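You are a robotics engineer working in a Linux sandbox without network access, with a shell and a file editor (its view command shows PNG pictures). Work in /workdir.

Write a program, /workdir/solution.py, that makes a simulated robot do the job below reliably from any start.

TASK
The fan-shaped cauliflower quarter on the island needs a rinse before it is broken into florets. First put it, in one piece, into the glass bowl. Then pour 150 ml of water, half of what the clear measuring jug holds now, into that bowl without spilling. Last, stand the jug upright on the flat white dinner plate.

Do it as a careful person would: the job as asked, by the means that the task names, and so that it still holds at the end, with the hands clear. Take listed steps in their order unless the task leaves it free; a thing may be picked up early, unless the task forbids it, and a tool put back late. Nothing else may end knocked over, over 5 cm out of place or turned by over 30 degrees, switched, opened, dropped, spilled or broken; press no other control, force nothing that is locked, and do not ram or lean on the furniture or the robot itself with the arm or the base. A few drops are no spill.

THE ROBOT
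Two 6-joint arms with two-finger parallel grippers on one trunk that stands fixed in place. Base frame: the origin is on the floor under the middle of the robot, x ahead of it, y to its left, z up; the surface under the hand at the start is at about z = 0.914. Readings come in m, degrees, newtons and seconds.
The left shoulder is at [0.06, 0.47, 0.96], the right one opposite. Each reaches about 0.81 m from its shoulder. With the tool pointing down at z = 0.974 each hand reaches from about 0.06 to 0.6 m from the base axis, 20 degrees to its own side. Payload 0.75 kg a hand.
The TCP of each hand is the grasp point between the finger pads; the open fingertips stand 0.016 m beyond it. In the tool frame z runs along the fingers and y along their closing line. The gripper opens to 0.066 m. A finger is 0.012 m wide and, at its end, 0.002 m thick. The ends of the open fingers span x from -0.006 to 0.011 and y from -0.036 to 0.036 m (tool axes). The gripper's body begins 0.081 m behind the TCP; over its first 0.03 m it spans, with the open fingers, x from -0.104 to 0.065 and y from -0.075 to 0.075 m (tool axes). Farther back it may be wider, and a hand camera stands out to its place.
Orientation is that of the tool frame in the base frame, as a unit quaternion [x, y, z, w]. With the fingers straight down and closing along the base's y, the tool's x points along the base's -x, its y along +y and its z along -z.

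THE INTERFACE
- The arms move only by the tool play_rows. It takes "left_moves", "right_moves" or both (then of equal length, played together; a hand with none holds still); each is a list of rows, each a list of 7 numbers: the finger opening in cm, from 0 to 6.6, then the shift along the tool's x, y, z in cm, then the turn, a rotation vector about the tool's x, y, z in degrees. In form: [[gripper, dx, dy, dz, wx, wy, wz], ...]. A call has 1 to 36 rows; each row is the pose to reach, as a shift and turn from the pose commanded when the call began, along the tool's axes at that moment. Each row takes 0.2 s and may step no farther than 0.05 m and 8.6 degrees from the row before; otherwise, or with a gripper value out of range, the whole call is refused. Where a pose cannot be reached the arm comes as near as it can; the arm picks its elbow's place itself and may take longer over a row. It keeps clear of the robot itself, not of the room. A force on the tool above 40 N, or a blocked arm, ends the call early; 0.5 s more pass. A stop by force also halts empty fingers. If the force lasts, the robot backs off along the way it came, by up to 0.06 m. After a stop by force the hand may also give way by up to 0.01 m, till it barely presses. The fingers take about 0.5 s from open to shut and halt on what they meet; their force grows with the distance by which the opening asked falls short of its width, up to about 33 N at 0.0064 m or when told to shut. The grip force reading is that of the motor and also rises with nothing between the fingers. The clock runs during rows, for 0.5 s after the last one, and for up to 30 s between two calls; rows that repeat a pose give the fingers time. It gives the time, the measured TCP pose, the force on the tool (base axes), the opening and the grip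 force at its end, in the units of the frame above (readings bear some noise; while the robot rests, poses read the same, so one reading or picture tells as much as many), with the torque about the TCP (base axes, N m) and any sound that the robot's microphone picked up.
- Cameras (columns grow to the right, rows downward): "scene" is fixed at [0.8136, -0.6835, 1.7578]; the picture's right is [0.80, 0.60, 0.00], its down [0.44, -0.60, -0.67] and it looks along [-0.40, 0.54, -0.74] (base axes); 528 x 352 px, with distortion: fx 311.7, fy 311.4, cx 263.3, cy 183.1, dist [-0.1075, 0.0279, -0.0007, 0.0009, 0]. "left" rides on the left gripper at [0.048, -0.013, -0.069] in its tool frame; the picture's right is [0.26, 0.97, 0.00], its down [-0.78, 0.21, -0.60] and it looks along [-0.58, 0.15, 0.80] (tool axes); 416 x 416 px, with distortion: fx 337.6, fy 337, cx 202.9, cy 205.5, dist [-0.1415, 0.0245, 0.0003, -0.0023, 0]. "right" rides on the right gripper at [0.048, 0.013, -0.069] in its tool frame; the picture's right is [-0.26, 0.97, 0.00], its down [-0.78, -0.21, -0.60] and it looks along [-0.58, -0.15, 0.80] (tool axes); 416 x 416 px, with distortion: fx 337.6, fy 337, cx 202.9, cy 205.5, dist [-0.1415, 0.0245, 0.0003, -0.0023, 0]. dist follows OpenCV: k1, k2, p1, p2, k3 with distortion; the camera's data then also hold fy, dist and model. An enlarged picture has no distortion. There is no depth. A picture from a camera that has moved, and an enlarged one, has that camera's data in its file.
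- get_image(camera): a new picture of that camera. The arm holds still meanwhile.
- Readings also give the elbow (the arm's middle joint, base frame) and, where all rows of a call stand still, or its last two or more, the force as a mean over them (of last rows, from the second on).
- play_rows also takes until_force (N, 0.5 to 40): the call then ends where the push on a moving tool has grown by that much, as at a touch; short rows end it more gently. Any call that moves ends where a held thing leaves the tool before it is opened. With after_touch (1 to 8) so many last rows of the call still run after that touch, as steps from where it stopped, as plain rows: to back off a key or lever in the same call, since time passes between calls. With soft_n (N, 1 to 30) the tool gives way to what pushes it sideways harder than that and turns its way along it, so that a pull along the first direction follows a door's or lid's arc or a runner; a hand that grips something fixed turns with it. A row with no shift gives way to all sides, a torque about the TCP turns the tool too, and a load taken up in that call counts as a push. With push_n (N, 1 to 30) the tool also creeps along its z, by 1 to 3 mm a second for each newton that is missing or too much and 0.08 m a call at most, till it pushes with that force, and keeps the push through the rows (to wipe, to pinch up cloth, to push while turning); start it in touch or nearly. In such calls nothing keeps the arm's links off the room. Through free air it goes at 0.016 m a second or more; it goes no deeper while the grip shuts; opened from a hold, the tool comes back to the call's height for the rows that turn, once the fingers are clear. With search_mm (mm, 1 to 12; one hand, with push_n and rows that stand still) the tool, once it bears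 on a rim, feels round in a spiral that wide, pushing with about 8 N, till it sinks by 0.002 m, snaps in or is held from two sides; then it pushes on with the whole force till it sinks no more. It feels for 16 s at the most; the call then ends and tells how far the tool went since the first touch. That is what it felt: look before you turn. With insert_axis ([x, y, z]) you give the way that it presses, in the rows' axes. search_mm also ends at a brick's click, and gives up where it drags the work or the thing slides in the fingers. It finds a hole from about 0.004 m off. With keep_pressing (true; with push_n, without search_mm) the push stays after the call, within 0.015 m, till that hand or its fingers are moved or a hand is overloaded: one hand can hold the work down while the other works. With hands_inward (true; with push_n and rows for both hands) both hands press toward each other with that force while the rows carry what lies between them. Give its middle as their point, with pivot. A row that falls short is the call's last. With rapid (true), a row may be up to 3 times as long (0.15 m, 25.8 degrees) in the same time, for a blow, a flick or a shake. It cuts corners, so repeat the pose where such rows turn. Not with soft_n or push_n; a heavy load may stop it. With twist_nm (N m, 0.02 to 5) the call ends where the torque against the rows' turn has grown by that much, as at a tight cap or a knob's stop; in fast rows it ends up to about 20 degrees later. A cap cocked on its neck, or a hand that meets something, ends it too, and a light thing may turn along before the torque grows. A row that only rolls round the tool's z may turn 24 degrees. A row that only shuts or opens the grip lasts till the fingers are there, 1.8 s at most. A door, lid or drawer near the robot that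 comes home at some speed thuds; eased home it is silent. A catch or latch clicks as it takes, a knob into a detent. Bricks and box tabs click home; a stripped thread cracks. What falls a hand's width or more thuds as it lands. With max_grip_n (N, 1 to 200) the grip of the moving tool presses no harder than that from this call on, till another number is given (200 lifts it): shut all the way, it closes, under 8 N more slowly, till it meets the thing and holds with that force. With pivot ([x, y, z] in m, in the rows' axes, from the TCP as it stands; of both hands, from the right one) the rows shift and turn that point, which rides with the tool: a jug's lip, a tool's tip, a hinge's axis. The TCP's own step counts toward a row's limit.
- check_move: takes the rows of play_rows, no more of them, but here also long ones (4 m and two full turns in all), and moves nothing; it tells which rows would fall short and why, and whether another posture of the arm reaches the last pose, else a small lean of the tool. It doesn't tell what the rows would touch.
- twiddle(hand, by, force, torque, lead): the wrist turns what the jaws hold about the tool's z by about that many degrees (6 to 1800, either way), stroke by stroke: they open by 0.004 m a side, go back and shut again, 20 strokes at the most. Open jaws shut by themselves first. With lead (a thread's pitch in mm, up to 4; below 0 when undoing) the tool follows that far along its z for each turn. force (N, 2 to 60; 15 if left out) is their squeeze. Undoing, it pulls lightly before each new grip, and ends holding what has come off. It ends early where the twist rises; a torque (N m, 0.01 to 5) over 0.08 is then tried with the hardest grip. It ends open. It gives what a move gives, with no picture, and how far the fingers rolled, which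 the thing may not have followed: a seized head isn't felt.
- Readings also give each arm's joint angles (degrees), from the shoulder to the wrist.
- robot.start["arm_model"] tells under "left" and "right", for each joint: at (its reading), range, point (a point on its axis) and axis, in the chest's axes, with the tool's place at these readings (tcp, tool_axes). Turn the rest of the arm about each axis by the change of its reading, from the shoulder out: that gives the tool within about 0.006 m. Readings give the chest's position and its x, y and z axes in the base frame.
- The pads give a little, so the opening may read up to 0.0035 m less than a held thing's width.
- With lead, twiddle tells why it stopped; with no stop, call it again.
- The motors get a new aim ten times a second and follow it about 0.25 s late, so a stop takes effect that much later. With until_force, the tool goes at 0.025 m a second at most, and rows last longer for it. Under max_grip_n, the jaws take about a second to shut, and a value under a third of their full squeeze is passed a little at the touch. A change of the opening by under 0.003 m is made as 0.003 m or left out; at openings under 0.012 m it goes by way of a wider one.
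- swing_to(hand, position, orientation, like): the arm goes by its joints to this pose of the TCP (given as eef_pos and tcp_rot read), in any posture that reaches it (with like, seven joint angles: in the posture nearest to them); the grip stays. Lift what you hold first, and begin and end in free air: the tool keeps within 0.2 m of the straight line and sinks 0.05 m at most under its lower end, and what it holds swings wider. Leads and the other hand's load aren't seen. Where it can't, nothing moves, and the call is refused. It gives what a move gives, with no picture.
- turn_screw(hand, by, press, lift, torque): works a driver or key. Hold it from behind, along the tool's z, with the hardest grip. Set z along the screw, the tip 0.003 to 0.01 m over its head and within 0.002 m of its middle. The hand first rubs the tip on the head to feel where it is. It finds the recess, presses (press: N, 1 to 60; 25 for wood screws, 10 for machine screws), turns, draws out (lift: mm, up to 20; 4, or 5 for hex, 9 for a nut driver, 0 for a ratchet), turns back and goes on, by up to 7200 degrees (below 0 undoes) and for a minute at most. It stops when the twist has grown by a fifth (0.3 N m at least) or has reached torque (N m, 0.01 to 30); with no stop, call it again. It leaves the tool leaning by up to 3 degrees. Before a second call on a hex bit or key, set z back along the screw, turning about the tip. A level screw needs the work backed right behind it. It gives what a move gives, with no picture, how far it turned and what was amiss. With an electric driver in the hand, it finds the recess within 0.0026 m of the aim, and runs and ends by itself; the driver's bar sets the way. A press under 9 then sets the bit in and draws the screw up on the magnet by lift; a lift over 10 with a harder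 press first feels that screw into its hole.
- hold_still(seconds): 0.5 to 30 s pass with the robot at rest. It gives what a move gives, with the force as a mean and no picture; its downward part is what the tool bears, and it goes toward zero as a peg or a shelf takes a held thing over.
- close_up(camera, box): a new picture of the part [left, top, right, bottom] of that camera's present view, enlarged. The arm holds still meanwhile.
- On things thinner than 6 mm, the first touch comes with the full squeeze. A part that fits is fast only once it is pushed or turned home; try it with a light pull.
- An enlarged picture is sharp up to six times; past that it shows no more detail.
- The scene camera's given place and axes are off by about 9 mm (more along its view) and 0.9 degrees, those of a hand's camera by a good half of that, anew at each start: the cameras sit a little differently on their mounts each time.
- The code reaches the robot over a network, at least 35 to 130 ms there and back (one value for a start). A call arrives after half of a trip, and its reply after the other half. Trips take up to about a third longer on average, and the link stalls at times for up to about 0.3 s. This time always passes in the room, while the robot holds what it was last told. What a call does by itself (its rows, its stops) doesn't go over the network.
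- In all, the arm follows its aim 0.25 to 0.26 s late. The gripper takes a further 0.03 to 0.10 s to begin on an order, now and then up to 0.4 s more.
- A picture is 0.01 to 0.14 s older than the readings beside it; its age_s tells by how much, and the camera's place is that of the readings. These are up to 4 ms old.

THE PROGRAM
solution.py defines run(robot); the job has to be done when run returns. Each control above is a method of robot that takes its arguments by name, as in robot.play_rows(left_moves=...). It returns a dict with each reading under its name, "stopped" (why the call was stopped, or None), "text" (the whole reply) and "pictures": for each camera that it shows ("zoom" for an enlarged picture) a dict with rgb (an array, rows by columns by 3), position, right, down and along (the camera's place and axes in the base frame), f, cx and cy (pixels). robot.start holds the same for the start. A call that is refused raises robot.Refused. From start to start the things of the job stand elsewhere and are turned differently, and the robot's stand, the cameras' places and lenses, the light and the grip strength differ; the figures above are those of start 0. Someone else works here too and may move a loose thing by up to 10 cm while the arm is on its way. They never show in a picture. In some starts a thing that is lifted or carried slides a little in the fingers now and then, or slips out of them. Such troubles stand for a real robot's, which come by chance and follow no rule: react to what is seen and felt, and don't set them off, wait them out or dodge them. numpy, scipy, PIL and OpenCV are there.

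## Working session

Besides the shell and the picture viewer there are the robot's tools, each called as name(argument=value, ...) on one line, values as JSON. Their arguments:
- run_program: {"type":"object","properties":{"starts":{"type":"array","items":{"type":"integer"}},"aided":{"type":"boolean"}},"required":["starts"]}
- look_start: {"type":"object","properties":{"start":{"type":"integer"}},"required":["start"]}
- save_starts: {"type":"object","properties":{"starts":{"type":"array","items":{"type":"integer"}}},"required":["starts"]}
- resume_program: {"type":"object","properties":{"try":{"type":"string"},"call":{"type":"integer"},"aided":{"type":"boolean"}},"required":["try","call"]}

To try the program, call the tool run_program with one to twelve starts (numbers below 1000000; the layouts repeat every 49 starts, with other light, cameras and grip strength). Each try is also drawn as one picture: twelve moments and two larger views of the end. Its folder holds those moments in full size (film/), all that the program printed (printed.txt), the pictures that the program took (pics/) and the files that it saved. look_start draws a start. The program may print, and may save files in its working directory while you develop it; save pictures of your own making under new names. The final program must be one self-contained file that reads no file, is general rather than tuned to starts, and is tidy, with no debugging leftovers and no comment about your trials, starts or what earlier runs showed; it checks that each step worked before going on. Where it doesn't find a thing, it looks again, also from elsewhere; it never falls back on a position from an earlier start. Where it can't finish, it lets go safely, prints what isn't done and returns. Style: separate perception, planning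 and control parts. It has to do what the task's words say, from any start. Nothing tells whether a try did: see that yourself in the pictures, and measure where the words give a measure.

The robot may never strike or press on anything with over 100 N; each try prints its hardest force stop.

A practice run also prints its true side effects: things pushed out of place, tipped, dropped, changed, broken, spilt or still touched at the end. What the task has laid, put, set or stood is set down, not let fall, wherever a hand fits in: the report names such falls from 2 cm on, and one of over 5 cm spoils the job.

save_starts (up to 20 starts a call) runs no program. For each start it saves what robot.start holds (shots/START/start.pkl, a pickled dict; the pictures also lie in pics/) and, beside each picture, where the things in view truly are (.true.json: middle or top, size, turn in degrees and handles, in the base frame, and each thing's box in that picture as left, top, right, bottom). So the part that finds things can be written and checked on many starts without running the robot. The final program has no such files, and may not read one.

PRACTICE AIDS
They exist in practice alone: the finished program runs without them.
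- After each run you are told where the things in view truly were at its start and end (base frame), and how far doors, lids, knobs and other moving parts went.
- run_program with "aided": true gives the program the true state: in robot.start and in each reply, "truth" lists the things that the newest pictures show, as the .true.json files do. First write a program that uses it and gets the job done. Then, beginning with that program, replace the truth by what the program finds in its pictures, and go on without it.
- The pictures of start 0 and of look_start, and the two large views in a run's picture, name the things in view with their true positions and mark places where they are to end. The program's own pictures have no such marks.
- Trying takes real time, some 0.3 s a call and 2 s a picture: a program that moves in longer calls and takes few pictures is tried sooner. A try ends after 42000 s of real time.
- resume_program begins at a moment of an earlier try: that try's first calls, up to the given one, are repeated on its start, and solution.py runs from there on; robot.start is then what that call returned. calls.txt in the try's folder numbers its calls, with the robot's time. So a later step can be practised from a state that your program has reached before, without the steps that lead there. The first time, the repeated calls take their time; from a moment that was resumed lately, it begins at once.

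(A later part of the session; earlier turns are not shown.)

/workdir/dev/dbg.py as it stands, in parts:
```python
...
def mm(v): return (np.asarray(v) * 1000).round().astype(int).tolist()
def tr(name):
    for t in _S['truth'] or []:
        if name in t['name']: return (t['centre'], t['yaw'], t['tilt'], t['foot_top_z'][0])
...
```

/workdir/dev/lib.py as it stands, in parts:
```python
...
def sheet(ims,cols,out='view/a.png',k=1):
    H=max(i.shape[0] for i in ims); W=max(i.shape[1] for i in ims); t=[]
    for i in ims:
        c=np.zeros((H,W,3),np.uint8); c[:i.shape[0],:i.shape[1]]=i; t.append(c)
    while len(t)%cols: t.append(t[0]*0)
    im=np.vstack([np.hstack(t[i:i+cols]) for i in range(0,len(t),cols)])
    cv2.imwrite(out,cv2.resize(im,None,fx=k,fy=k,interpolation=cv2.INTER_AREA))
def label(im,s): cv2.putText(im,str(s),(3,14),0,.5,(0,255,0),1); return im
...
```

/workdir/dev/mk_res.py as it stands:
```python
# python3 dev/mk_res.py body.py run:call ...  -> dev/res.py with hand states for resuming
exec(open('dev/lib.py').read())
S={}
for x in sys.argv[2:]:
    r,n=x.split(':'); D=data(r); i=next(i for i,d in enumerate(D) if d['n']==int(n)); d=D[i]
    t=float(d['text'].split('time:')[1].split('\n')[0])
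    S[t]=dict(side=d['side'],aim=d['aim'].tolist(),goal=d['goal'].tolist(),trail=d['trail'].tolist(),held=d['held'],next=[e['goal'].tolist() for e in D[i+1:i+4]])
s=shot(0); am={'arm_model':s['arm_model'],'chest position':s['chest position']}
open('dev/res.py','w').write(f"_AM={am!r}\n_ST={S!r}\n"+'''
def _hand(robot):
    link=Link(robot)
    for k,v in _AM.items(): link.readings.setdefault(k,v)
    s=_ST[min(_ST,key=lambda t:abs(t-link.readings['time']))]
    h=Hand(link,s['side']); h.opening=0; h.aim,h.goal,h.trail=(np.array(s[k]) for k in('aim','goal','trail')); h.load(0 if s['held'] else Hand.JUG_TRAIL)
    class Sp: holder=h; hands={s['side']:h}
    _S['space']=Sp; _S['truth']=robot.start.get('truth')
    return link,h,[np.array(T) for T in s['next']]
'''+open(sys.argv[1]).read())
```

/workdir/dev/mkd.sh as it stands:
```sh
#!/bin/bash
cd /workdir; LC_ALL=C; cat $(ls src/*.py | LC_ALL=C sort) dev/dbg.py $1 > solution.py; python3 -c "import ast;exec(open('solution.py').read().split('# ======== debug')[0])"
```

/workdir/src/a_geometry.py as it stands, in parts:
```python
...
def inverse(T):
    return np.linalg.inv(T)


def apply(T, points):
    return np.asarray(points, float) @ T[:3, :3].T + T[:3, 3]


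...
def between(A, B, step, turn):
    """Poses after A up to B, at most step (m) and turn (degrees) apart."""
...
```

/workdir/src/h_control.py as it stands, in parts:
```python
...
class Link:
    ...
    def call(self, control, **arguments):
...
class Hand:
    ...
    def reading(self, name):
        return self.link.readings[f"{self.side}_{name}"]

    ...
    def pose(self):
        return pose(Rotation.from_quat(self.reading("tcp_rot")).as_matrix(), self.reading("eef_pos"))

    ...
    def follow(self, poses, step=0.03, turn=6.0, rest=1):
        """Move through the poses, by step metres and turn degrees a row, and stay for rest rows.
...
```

```bash
cd /workdir; ls runs/037_start54/pics runs/038_start58/pics | grep png | tr '\n' ' '; python3 - <<'EOF'
exec(open('dev/lib.py').read())
ims=[]
for r,c,idx in (('037_start54','right',(0,4,5,6)),('038_start58','left',(0,3,5,6))):
    fs=sorted(glob.glob(f'runs/{r}/pics/*{c}.png'))[-8:]
    for i in idx: ims.append(label(cv2.imread(fs[i]),r+' '+fs[i].split('/')[-1]))
sheet(ims,4,k=1.1)
EOF
```

```text
118_right.png 120_right.png 122_right.png 124_right.png 126_right.png 128_right.png 130_right.png 132_right.png 181_left.png 183_left.png 185_left.png 187_left.png 190_left.png 192_left.png 194_left.png 196_left.png 
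```

View /workdir/view/a.png

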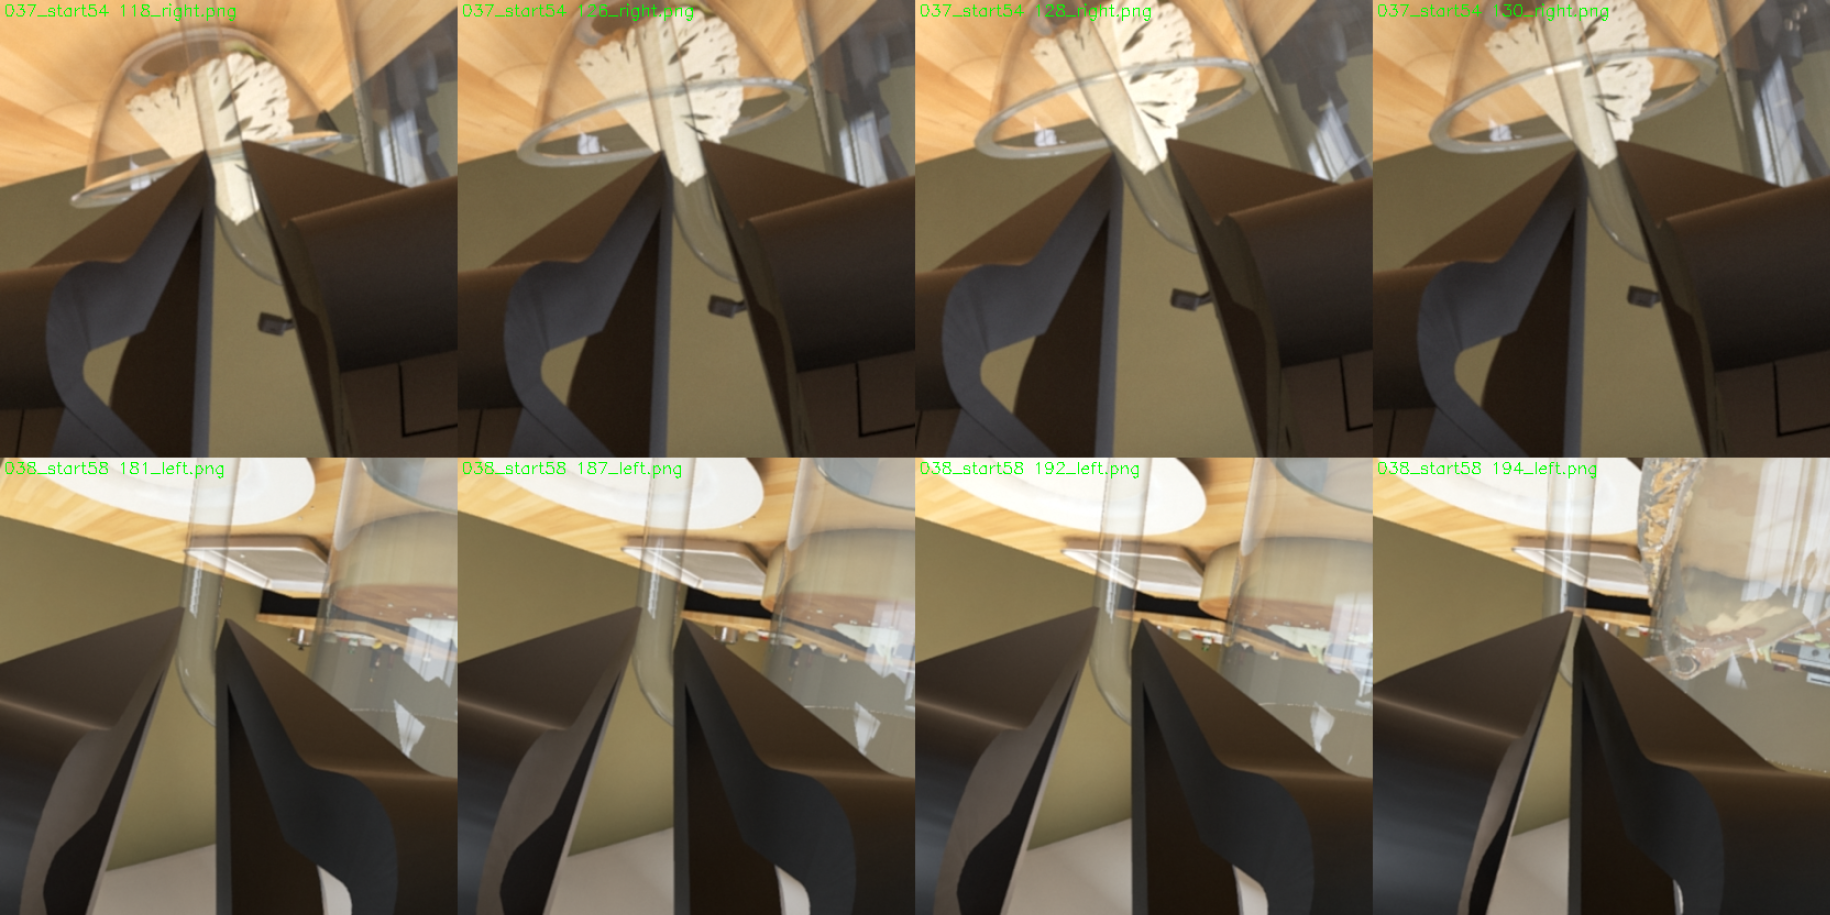

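```bash
cd /workdir; cat > dev/x8.py <<'EOF'
def run(robot):
    link,h,nxt=_hand(robot); out=[]; last=[None]
    def note():
        t=tr('jug'); r=t and mm(apply(inverse(h.pose),t[0])); v=np.r_[r,h.width*3000,h.reading('grip_force')/2,t[2]]
        if last[0] is None or np.abs(v-last[0]).max()>1.5:
            out.append(f"{link.readings['time']:.2f} z{h.pose[2,3]:.3f} w{h.width*1000:.1f} g{h.reading('grip_force'):.0f} {r} y{t[1]:.0f} t{t[2]} f{t[3]}".replace(', ',',')); last[0]=v
    def poll(n):
        for _ in range(n): link.call('get_image',camera=h.side); _time.sleep(.05); note()
    note()
    try:
        for k,T in enumerate(between(h.goal,nxt[0],.008,3)):
            h.follow([T],rest=0); out.append(f'step {link.readings["time"]:.2f}'); note(); poll(10 if k>=3 else 0)
        poll(10)
    except Setback as e: note(); out.append(str(e)[:50])
    print('\n'.join(out))
EOF
python3 dev/mk_res.py dev/x8.py 036_start54:96 036_start58:151 036_start63:129 036_start50:298; dev/mkd.sh dev/res.py
```

```text
(no output)
```

resume_program(try="036_start54", call=96, aided=true)

```text
start 54: the program ran to its end; ended at 141 s after 79 calls; force stops 0; side effects: jug is still touched; picture: runs/039_start54/film.png
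truly, at the start (base frame, m): cored cauliflower quarter middle [0.456, 0.281, 0.976], turned -90.0 degrees; glass bowl middle [0.434, 0.086, 0.961], turned 96.0 degrees; measuring jug middle [0.356, -0.109, 0.986], turned 2.0 degrees; dinner plate middle [0.36, -0.37, 0.926], turned -90.0 degrees; cauliflower floret middle [0.43, 0.331, 0.968], turned -90.0 degrees; cauliflower floret middle [0.415, 0.306, 0.947], turned -90.0 degrees; cauliflower floret middle [0.46, 0.316, 0.947], turned -90.0 degrees; cauliflower floret middle [0.437, 0.247, 0.954], turned -90.0 degrees; cauliflower floret middle [0.475, 0.279, 0.942], turned -90.0 degrees; cauliflower floret middle [0.485, 0.263, 0.968], turned -90.0 degrees
truly, at the end (base frame, m): cored cauliflower quarter middle [0.445, 0.083, 0.971], turned -96.0 degrees; glass bowl middle [0.434, 0.086, 0.961], turned 96.0 degrees; measuring jug middle [0.353, -0.103, 1.055], turned 6.0 degrees; dinner plate middle [0.36, -0.37, 0.926], turned -90.0 degrees; cauliflower floret middle [0.421, 0.111, 1.015], turned -96.0 degrees; cauliflower floret middle [0.416, 0.071, 0.939], turned -96.0 degrees; cauliflower floret middle [0.397, 0.105, 0.99], turned -96.0 degrees; cauliflower floret middle [0.396, 0.084, 0.955], turned -96.0 degrees; cauliflower floret middle [0.466, 0.088, 0.943], turned -96.0 degrees; cauliflower floret middle [0.437, 0.127, 0.981], turned -96.0 degrees; cauliflower floret middle [0.446, 0.112, 0.945], turned -96.0 degrees; pale leaf rib middle [0.782, -0.193, 0.998], turned -90.0 degrees; round chopping block middle [0.75, -0.251, 0.953], turned -90.0 degrees; cauliflower core middle [0.788, -0.298, 1.02], turned -90.0 degrees; green leaf scrap middle [0.862, -0.179, 0.997], turned -90.0 degrees
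125.70 z1.033 w9.7 g33 [30,80,41] y3 t0 f0.914
step 126.40
126.40 z1.050 w9.6 g33 [33,80,40] y5 t4 f0.92
step 127.20
step 127.90
step 128.70
128.70 z1.062 w9.6 g33 [32,80,40] y5 t2 f0.939
step 130.70
step 132.70
step 134.70
134.70 z1.083 w9.6 g33 [33,80,40] y5 t0 f0.965
step 136.70
136.70 z1.091 w9.6 g33 [33,78,40] y6 t0 f0.974
step 138.70
```

resume_program(try="036_start58", call=151, aided=true)

```text
start 58: the program ran to its end; ended at 220 s after 48 calls; force stops 0; side effects: spilled 243 ml or g; jug was dropped, not set down; something was spilt; picture: runs/040_start58/film.png
truly, at the start (base frame, m): cored cauliflower quarter middle [0.556, 0.331, 0.976], turned -90.0 degrees; glass bowl middle [0.464, 0.129, 0.961], turned 102.0 degrees; measuring jug middle [0.504, -0.098, 0.986], turned -172.0 degrees; dinner plate middle [0.424, -0.335, 0.926], turned 93.0 degrees; cauliflower floret middle [0.53, 0.381, 0.968], turned -90.0 degrees; cauliflower floret middle [0.515, 0.356, 0.947], turned -90.0 degrees; cauliflower floret middle [0.519, 0.316, 0.943], turned -90.0 degrees; cauliflower floret middle [0.56, 0.366, 0.947], turned -90.0 degrees; cauliflower floret middle [0.537, 0.297, 0.954], turned -90.0 degrees; cauliflower floret middle [0.575, 0.329, 0.942], turned -90.0 degrees; cauliflower floret middle [0.585, 0.313, 0.968], turned -90.0 degrees
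truly, at the end (base frame, m): cored cauliflower quarter middle [0.477, 0.123, 0.97], turned -95.0 degrees; glass bowl middle [0.464, 0.129, 0.961], turned 102.0 degrees; measuring jug middle [0.211, -0.174, 0.085], turned 12.0 degrees; dinner plate middle [0.424, -0.335, 0.926], turned 93.0 degrees; cauliflower floret middle [0.428, 0.14, 0.992], turned -95.0 degrees; cauliflower floret middle [0.453, 0.147, 1.016], turned -95.0 degrees; cauliflower floret middle [0.465, 0.165, 0.982], turned -95.0 degrees; cauliflower floret middle [0.473, 0.153, 0.945], turned -95.0 degrees; cauliflower floret middle [0.495, 0.13, 0.94], turned -95.0 degrees
48 row 1 (left hand): the held thing left the tool; the comman
209.00 z1.082 w10.4 g21 [35,63,43] y-152 t6 f0.952
step 209.80
209.80 z1.082 w10.4 g22 [36,61,44] y-150 t7 f0.947
step 210.60
step 211.30
211.30 z1.080 w10.4 g22 [38,59,43] y-146 t8 f0.943
step 212.10
step 213.90
213.90 z1.080 w10.4 g22 [40,59,44] y-143 t8 f0.941
step 215.80
step 217.70
217.70 z1.074 w10.4 g22 [41,57,45] y-140 t9 f0.932
217.70 z1.074 w10.4 g22 [41,57,47] y-140 t9 f0.93
220.10 z1.075 w0.0 g17 [823,-198,516] y1 t69 f-0.033
stopped in row 1 (left hand): the held thing left
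```

```bash
cd /workdir; ls; wc -l src/*.py
```

```text
dev
pics
runs
shots
solution.py
src
start0
view
  132 src/a_geometry.py
  246 src/c_edges.py
  216 src/d_shapes.py
  113 src/e_find.py
   49 src/ee_cameras.py
  184 src/f_arm.py
  338 src/g_plan.py
  183 src/h_control.py
  174 src/i_workspace.py
  473 src/j_job.py
 2108 total
```

```bash
cd /workdir; cat src/g_plan.py
```

```text
# ----------------------------------------------------------------------------
# Planning: how to handle the quarter
# ----------------------------------------------------------------------------

FINGER_MIDDLE, FINGERTIP = 0.0026, 0.016


def from_fingertips(T):
    """The tool pose that puts the point midway between the fingertips at T."""
    return T @ pose(place=(-FINGER_MIDDLE, 0, -FINGERTIP))


class Cradle:
    """Lifting the narrow end on two fingers rolls the quarter onto its broad end."""

    OPENING = 0.026
    AXIS, NARROW_END = heading(19), heading(109)
    CONTACT = 0.002 * AXIS + 0.058 * NARROW_END - 0.002 * Z
    TOOL = from_fingertips(aimed(-71, 30, CONTACT))
    ROLLS_BY = -0.04 * NARROW_END
    LOOKS = (pose(rotation(Y * 10), (0, 0, -0.145)), pose(place=(0, 0, -0.095)), pose(place=(0, 0, -0.055)))

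    @classmethod
    def tools(cls):
        return [(0.0, cls.TOOL)]

    @classmethod
    def path(cls, Q):
        tool, axis, rolling = Q @ cls.TOOL, Q[:3, :3] @ cls.AXIS, cls.rolling()
        path = [shifted(tool, apply(Q, point) - apply(Q, cls.CONTACT)) for point in rolling]
        return path, shifted(path[-1], 0.05 * np.cross(Z, axis) + 0.02 * Z)

    @classmethod
    def rolling(cls):
        T = np.eye(4)
        floor = Quarter.POINTS[:, 2].min()
        for _ in range(17):
            yield apply(T, cls.CONTACT)
            points = apply(T, Quarter.POINTS)
            T = turned(T, 3 * cls.AXIS, points[points[:, 2] < points[:, 2].min() + 0.002].mean(axis=0))
            T = shifted(T, Z * (floor - apply(T, Quarter.POINTS)[:, 2].min()))


class Pinch:
    """The raised end of the propped quarter, between the coring cut and the underside."""

    OPENING, FORCE, WIDTHS = 0.056, 10.0, (0.022, 0.041)
    NORMAL = Quarter.NORMALS[2]
    END = unit(np.cross(NORMAL, heading(17.7)))
    ACROSS = np.cross(END, NORMAL)
    STRAIGHT = from_fingertips(frame(-END, 0.05 * ACROSS - NORMAL, 0.005 * ACROSS + 0.057 * END + 0.0145 * NORMAL))
    LOOKS = (pose(rotation(Y * 8), (0.06, 0, -0.115)), pose(place=(0.025, 0, -0.06)), pose(place=(0, 0, -0.025)))

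    @classmethod
    def tools(cls):
        """The grips with their prices: swivelling about the closing line lengthens the arm's reach."""
        return [(abs(angle) / 40, turned(cls.STRAIGHT, cls.STRAIGHT[:3, 1] * angle, backed(cls.STRAIGHT, -0.011)[:3, 3]))
                for angle in range(-48, 49, 8)]


def in_bowl(Q, bowl, above=0.0):
    """The quarter, turned as Q, where it lies deepest in the bowl without touching; raised by above."""
    points = Quarter.POINTS @ Q[:3, :3].T

    def height(aside):
        return np.max(np.interp(np.hypot(*(points[:, :2] + aside).T), *Bowl.INSIDE) - points[:, 2])

    aside = min(itertools.product(np.arange(-0.02, 0.021, 0.004), repeat=2), key=height)
    return pose(Q[:3, :3], bowl[:3, 3] + (*aside, height(aside) + above))


def way_into_bowl(arm, now, Q, held, things):
    """The cost and the poses of the held quarter from Q, up past the rim and over it to the bowl's floor."""
    top = Z * (TABLE + Bowl.SOLID[2] + Quarter.PROPPED_HEIGHT + 0.03)
    others = without(without(things, Bowl), Quarter)

    def cost(way):
        return tool_cost(arm, [T @ held for T in through(way, 0.03, 10)], others, now)[0]

    def rising_cost(way):
        balls = placed_balls(through(way[1:], 0.02, 10)[1:], np.insert(Quarter.POINTS, 3, 0, axis=1))
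        return (cost(way) + min(penalty(clearance(balls, without(things, Quarter)), -0.01, 0.02), 3.0)
                + 3 * level_distance(way[0][:3, 3], way[-1][:3, 3]))

    rising = min(([Q, shifted(Q, Z * 0.015), pose(Q[:3, :3], Q[:3, 3] * (1, 1, 0) + top + (*aside, 0))]
                  for aside in itertools.product(np.arange(-0.075, 0.076, 0.025), repeat=2)), key=rising_cost)
    ends = [in_bowl(T, things[Bowl]) for T in spins(Q, range(-90, 91, 10))]
    way = min((rising + [pose(end[:3, :3], end[:3, 3] * (1, 1, 0) + top), end] for end in ends),
              key=lambda way: cost(way) + 0.002 * gap(Q, way[-1])[1])
    return cost(way), way


# ----------------------------------------------------------------------------
# Planning: how to handle the jug
# ----------------------------------------------------------------------------


class Grip:
    """A way for one arm to hold the jug: by the handle to carry it, or by the rim to turn it where it stands."""

    ON_HANDLE = np.array([Jug.HANDLE, 0, 0.1])
    PITCH, DEPTH, SPLAY = 30, -0.004, 6
    # Under the jug's weight, hand and jug hang lower than the readings say.
    DROOP = shifted(turned(np.eye(4), -5 * Y, ON_HANDLE), -0.002 * Z)
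    # The handle is felt for this far below the hold, where its bend is out of the way.
    FEELING_DROP = 0.028

    def __init__(self, arm, tool, carries):
        self.arm, self.tool, self.carries = arm, tool, carries
        self.opening = 0.028 if carries else 0.05
        self.price = 1.0 if carries else 1.3

    @classmethod
    def every(cls, arms):
        for arm, side in itertools.product(arms, (90, -90)):
            on_handle = aimed(side + cls.SPLAY * np.sign(side), cls.PITCH, cls.ON_HANDLE)
            yield cls(arm, on_handle @ pose(place=(-FINGER_MIDDLE, 0, cls.DEPTH)), True)
            for at in (-135, -105, -75, -45, 45, 75, 105, 135):
                yield cls(arm, aimed(at + side, 45, heading(at) * 0.059 + Z * 0.137), False)

    def cost(self, jugs, things, now=None):
        """The cost of moving the held jug along these poses, and the posture to begin in."""
        cost, posture = tool_cost(self.arm, [J @ self.tool for J in jugs], things, now, True)
        if np.isfinite(cost):
            cost += penalty(clearance(placed_balls(jugs, Jug.BALLS), things), 0.0, 0.03)
        return cost, posture

    def away(self, tool, distance):
        """The tool drawn back from its hold: level from the handle, along its fingers from the rim."""
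        return shifted(tool, -distance * unit(tool[:3, 2] * (1, 1, not self.carries)))

    def cost_at_rest(self, J, things):
        """The cost of taking or leaving the jug where it stands at J."""
        tool = J @ self.tool
        low = shifted(tool, -Z * self.FEELING_DROP * self.carries)
        path = [self.away(tool, 0.075), self.away(low, 0.035), low, tool, shifted(tool, Z * 0.05 * self.carries)]
        return tool_cost(self.arm, path, things, None, True)[0]

    def cost_to_pour(self, jugs, things, eye, now=None):
        """Like cost; the wrist also has to stay well bent, and the arm should not hide the jug from the eye."""
        cost, posture = self.cost(jugs, things, now)
        if np.isfinite(cost):
            tools = [J @ self.tool for J in jugs]
            cost += penalty(np.abs(self.arm.way(tools, posture)[:, 4]).min(), 8, 35)
            for J, balls in zip(jugs[::3], self.arm.balls(tools[::3])):
                middle = Jug.middle(J)
                sight = np.insert(middle + np.outer(np.linspace(0, 0.5, 15), unit(eye - middle)), 3, 0, axis=1)
                cost += 0.3 * min(penalty(separation(sight, balls), -0.02, 0.06), 1.5)
        return cost


class Feeling:
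    """How much deeper than was seen the handle lies, from how far the fingers shut on it at several depths."""

    # Behind their pads the fingers are hollow: their opening, by how far they reach beyond the best hold.
    BEYOND = (-0.024, -0.016, -0.01, 0.008, 0.012, 0.016)
    WIDTHS = (0.0, 0.0083, 0.0097, 0.0097, 0.0088, 0.0066)
    DEPTHS = np.arange(-0.03, 0.03, 0.001)

    def __init__(self):
        self.misfit = (self.DEPTHS / 0.008) ** 2

    def note(self, depth, width):
        self.misfit += np.minimum(((np.interp(depth - self.DEPTHS, self.BEYOND, self.WIDTHS) - width) / 0.0006) ** 2, 25)

    def estimate(self):
        """The depth and its doubt."""
        weights = np.exp(-self.misfit / 2)
        depth = np.average(self.DEPTHS, weights=weights)
        return depth, np.sqrt(np.average((self.DEPTHS - depth) ** 2, weights=weights))

    def most_telling(self):
        return self.estimate()[0] + 0.013


def pouring(arm, bowl, side, tilts):
    """The jug's poses at these tilts, pouring from a bearing of the bowl: upright it hangs beside the rim.

    An arm that has far to reach pours into the nearer half of the bowl.
    """
    towards_arm, across = (arm.shoulder - bowl[:3, 3]) * (1, 1, 0), heading(side + 90)
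    target = bowl[:3, 3] + across * (across @ unit(towards_arm)) * np.interp(np.linalg.norm(towards_arm), (0.57, 0.65), (0, 0.03))
    poses = []
    for tilt in tilts:
        out, height = (np.interp(tilt, (0, 50, 60), values) for values in ((0.14, 0.035, 0.03), (0.195, 0.175, 0.16)))
        R = rotation(Z * side) @ rotation(-Y * tilt)
        poses.append(pose(R, target + heading(side) * out + Z * height - R @ Jug.LIP))
    return poses


def carrying(start, end, height, long_way):
    """The jug's poses from start to end, upright, with its base at least this high between them."""
    spin = wrap(yaw_of(end) - yaw_of(start))
    spin -= 360 * np.sign(spin) * long_way
    shares = np.linspace(0, 1, 2 + int(max(abs(spin) / 8, level_distance(start[:3, 3], end[:3, 3]) / 0.03)))
    return ([start] + [standing(start[:3, 3] + (end - start)[:3, 3] * s, yaw_of(start) + spin * s, TABLE + height)
                       for s in shares] + [end])


class Carry:
    """One hold on the jug: the grip, the jug's path, and the bowl's side if the path leads to the pour."""

    def __init__(self, grip, path, posture, side):
        self.grip, self.path, self.posture, self.side = grip, path, posture, side


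class JugRoutes:
    """The cheapest chain of holds that takes the jug to the bowl and then onto the plate.

    Between two holds the jug rests on the table, where the other hand or another grip takes over.
    """

    YAWS = range(0, 360, 15)
    TILTS = (0, 12, 25, 37, 48, 60, 71)

    def __init__(self, grips, prices, things, table, last_rest, eye):
        self.grips, self.prices, self.jug, self.things = grips, np.array(prices), things[Jug], without(things, Jug)
        in_place = spins(last_rest, self.YAWS)
        on_table = in_place + [standing(place, yaw) for place in self.free_spots(table) for yaw in self.YAWS]
        self.rests = on_table + [standing(things[Plate][:3, 3], yaw, TABLE + Plate.FLOOR) for yaw in self.YAWS]
        self.on_plate = np.arange(len(self.rests)) >= len(on_table)
        self.tiltings = [[pouring(g.arm, things[Bowl], side, self.TILTS) for side in self.YAWS] for g in grips]
        self.holds = np.array([[g.cost_at_rest(J, self.things) if g.carries or i < len(in_place) else np.inf
                                for i, J in enumerate(self.rests)] for g in grips])
        crowding = [penalty(clearance(placed_balls([J], Jug.BALLS), self.things), 0.008, 0.04) for J in on_table]
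        self.leavings = self.holds + np.pad(crowding, (0, len(self.YAWS)))
        self.pours = np.array([[g.cost_to_pour(tilting, self.things, eye) if g.carries else np.inf
                                for tilting in tiltings] for g, tiltings in zip(grips, self.tiltings)])
        self.after = self.costs_to_go(np.where(self.on_plate, 0.0, np.inf), np.inf)
        self.after_pour = (self.leavings + self.after).min(axis=1)
        self.before = self.costs_to_go(np.full(len(self.rests), np.inf), self.pours.min(axis=1) + self.after_pour)

    def free_spots(self, table):
        """Places between the bowl and the plate, well inside the table's edge, with room for the jug."""
        middle = (self.things[Bowl][:2, 3] + self.things[Plate][:2, 3]) / 2
        spots = [middle + shift for shift in itertools.product(np.arange(-0.16, 0.161, 0.04), repeat=2)]
        return [p for p in spots if cv2.pointPolygonTest(table, tuple(p), True) > 0.07
                and clearance([(*p, TABLE + z, 0.06) for z in (0.02, 0.1)], self.things) > 0.02]

    def costs_to_go(self, costs, finishing):
        """For each rest, the least cost to the job's end if all ways between rests were free."""
        for _ in range(4):
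            onward = np.minimum((self.leavings + costs).min(axis=1), finishing)
            via = (self.holds + (self.prices + onward)[:, None]).min(axis=0)
            costs = np.where(self.on_plate, costs, np.minimum(costs, via))
        return costs

    def moves(self, start, rest, to_pour, held):
        """What may come next: (cost, estimate of what follows, grip's index, rest's index, side's index)."""
        for g in range(len(self.grips)) if held is None else [held]:
            taking = self.prices[g] + self.holds[g, rest] if held is None else 0
            to_go = self.before if to_pour else self.after
            for r in np.flatnonzero(np.isfinite(taking + self.leavings[g] + to_go)):
                yield taking + self.leavings[g, r] + effort(start, self.rests[r]), to_go[r], g, r, None
            for s in np.flatnonzero(np.isfinite(taking + self.pours[g] + self.after_pour[g]) & to_pour):
                yield taking + self.pours[g, s] + effort(start, self.tiltings[g][s][0]), self.after_pour[g], g, None, s

    def best_way(self, start, now, g, r, s):
        """The added cost and the Carry for a move, over or around what is in between."""
        grip, best = self.grips[g], (np.inf, None)
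        ending = [self.rests[r]] if s is None else self.tiltings[g][s]
        for height, long_way in itertools.product((0.065, 0.135) if grip.carries else (0.0,), (False, True)):
            path = carrying(start, ending[0], height, long_way)
            followed, posture = grip.arm.strain([J @ grip.tool for J in path + ending], now, True)
            if np.isfinite(followed):
                cost = 0.4 * grip.cost(path[1:-1], self.things, posture)[0] + 0.3 * (height > 0.1)
                if cost < best[0]:
                    best = cost, Carry(grip, path, posture, None if s is None else self.YAWS[s])
        return best

    def chain(self, to_pour, held=None, now=None):
        """The Carries from the jug's present pose to the job's end, or None; held is the index of its grip."""
        queue, order, visited = [], itertools.count(), set()

        def branch(spent, chain, start, rest, to_pour, held, now):
            for cost, to_go, *move in self.moves(start, rest, to_pour, held):
                heapq.heappush(queue, (spent + cost + 1.2 * to_go, next(order), spent + cost,
                                       chain, start, now, to_pour, move, None))

        branch(0, [], self.jug, 0, to_pour, held, now)
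        for _ in range(1500):
            if not queue:
                break
            key, _, spent, chain, start, now, to_pour, (g, r, s), carry = heapq.heappop(queue)
            state = (r, to_pour) if s is None else (g, s, "pour")
            if state in visited:
                continue
            if carry is None:
                cost, carry = self.best_way(start, now, g, r, s)
                if carry:
                    heapq.heappush(queue, (key + cost, next(order), spent + cost,
                                           chain, start, now, to_pour, (g, r, s), carry))
                continue
            visited.add(state)
            if s is not None:
                posture = carry.grip.arm.way([J @ carry.grip.tool for J in carry.path], carry.posture)[-1]
                branch(spent, chain + [carry], carry.path[-1], None, False, g, posture)
            elif self.on_plate[r]:
                return chain + [carry]
            else:
                branch(spent, chain + [carry], self.rests[r], r, to_pour, None, None)
        return None


def effort(start, end):
    return 0.3 * level_distance(start[:3, 3], end[:3, 3]) + 0.001 * abs(wrap(yaw_of(end) - yaw_of(start)))


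class Dosing:
    """Tilts that pour the portion in a few helpings, each corrected by what the last one left."""

    # The jug keeps this many millilitres at this tilt, and so many fewer for each further degree.
    KEEPS, AT_TILT, PER_DEGREE = 220.0, 64.0, 15.0
    TOLERANCE = 8.0

    def __init__(self, volume):
        self.left, self.goal = volume, volume - PORTION
        self.tilt = None

    def start_over(self):
        """Forget the last tilt, as the jug is held in another way."""
        self.tilt = None

    def next_tilt(self, left):
        """The next tilt, given the millilitres left in the jug; None when enough is poured."""
        excess, flowed = left - self.goal, self.left - left > 12
        self.left = left
        if excess < self.TOLERANCE:
            return None
        if self.tilt is None:
            self.tilt = self.AT_TILT + (self.KEEPS - self.goal - 55) / self.PER_DEGREE
        elif flowed:
            self.tilt += min(excess, 0.5 * excess + 18) / self.PER_DEGREE
        else:
            self.tilt += np.clip(0.5 * excess / self.PER_DEGREE, 0.5, 3.0)
        return self.tilt
```

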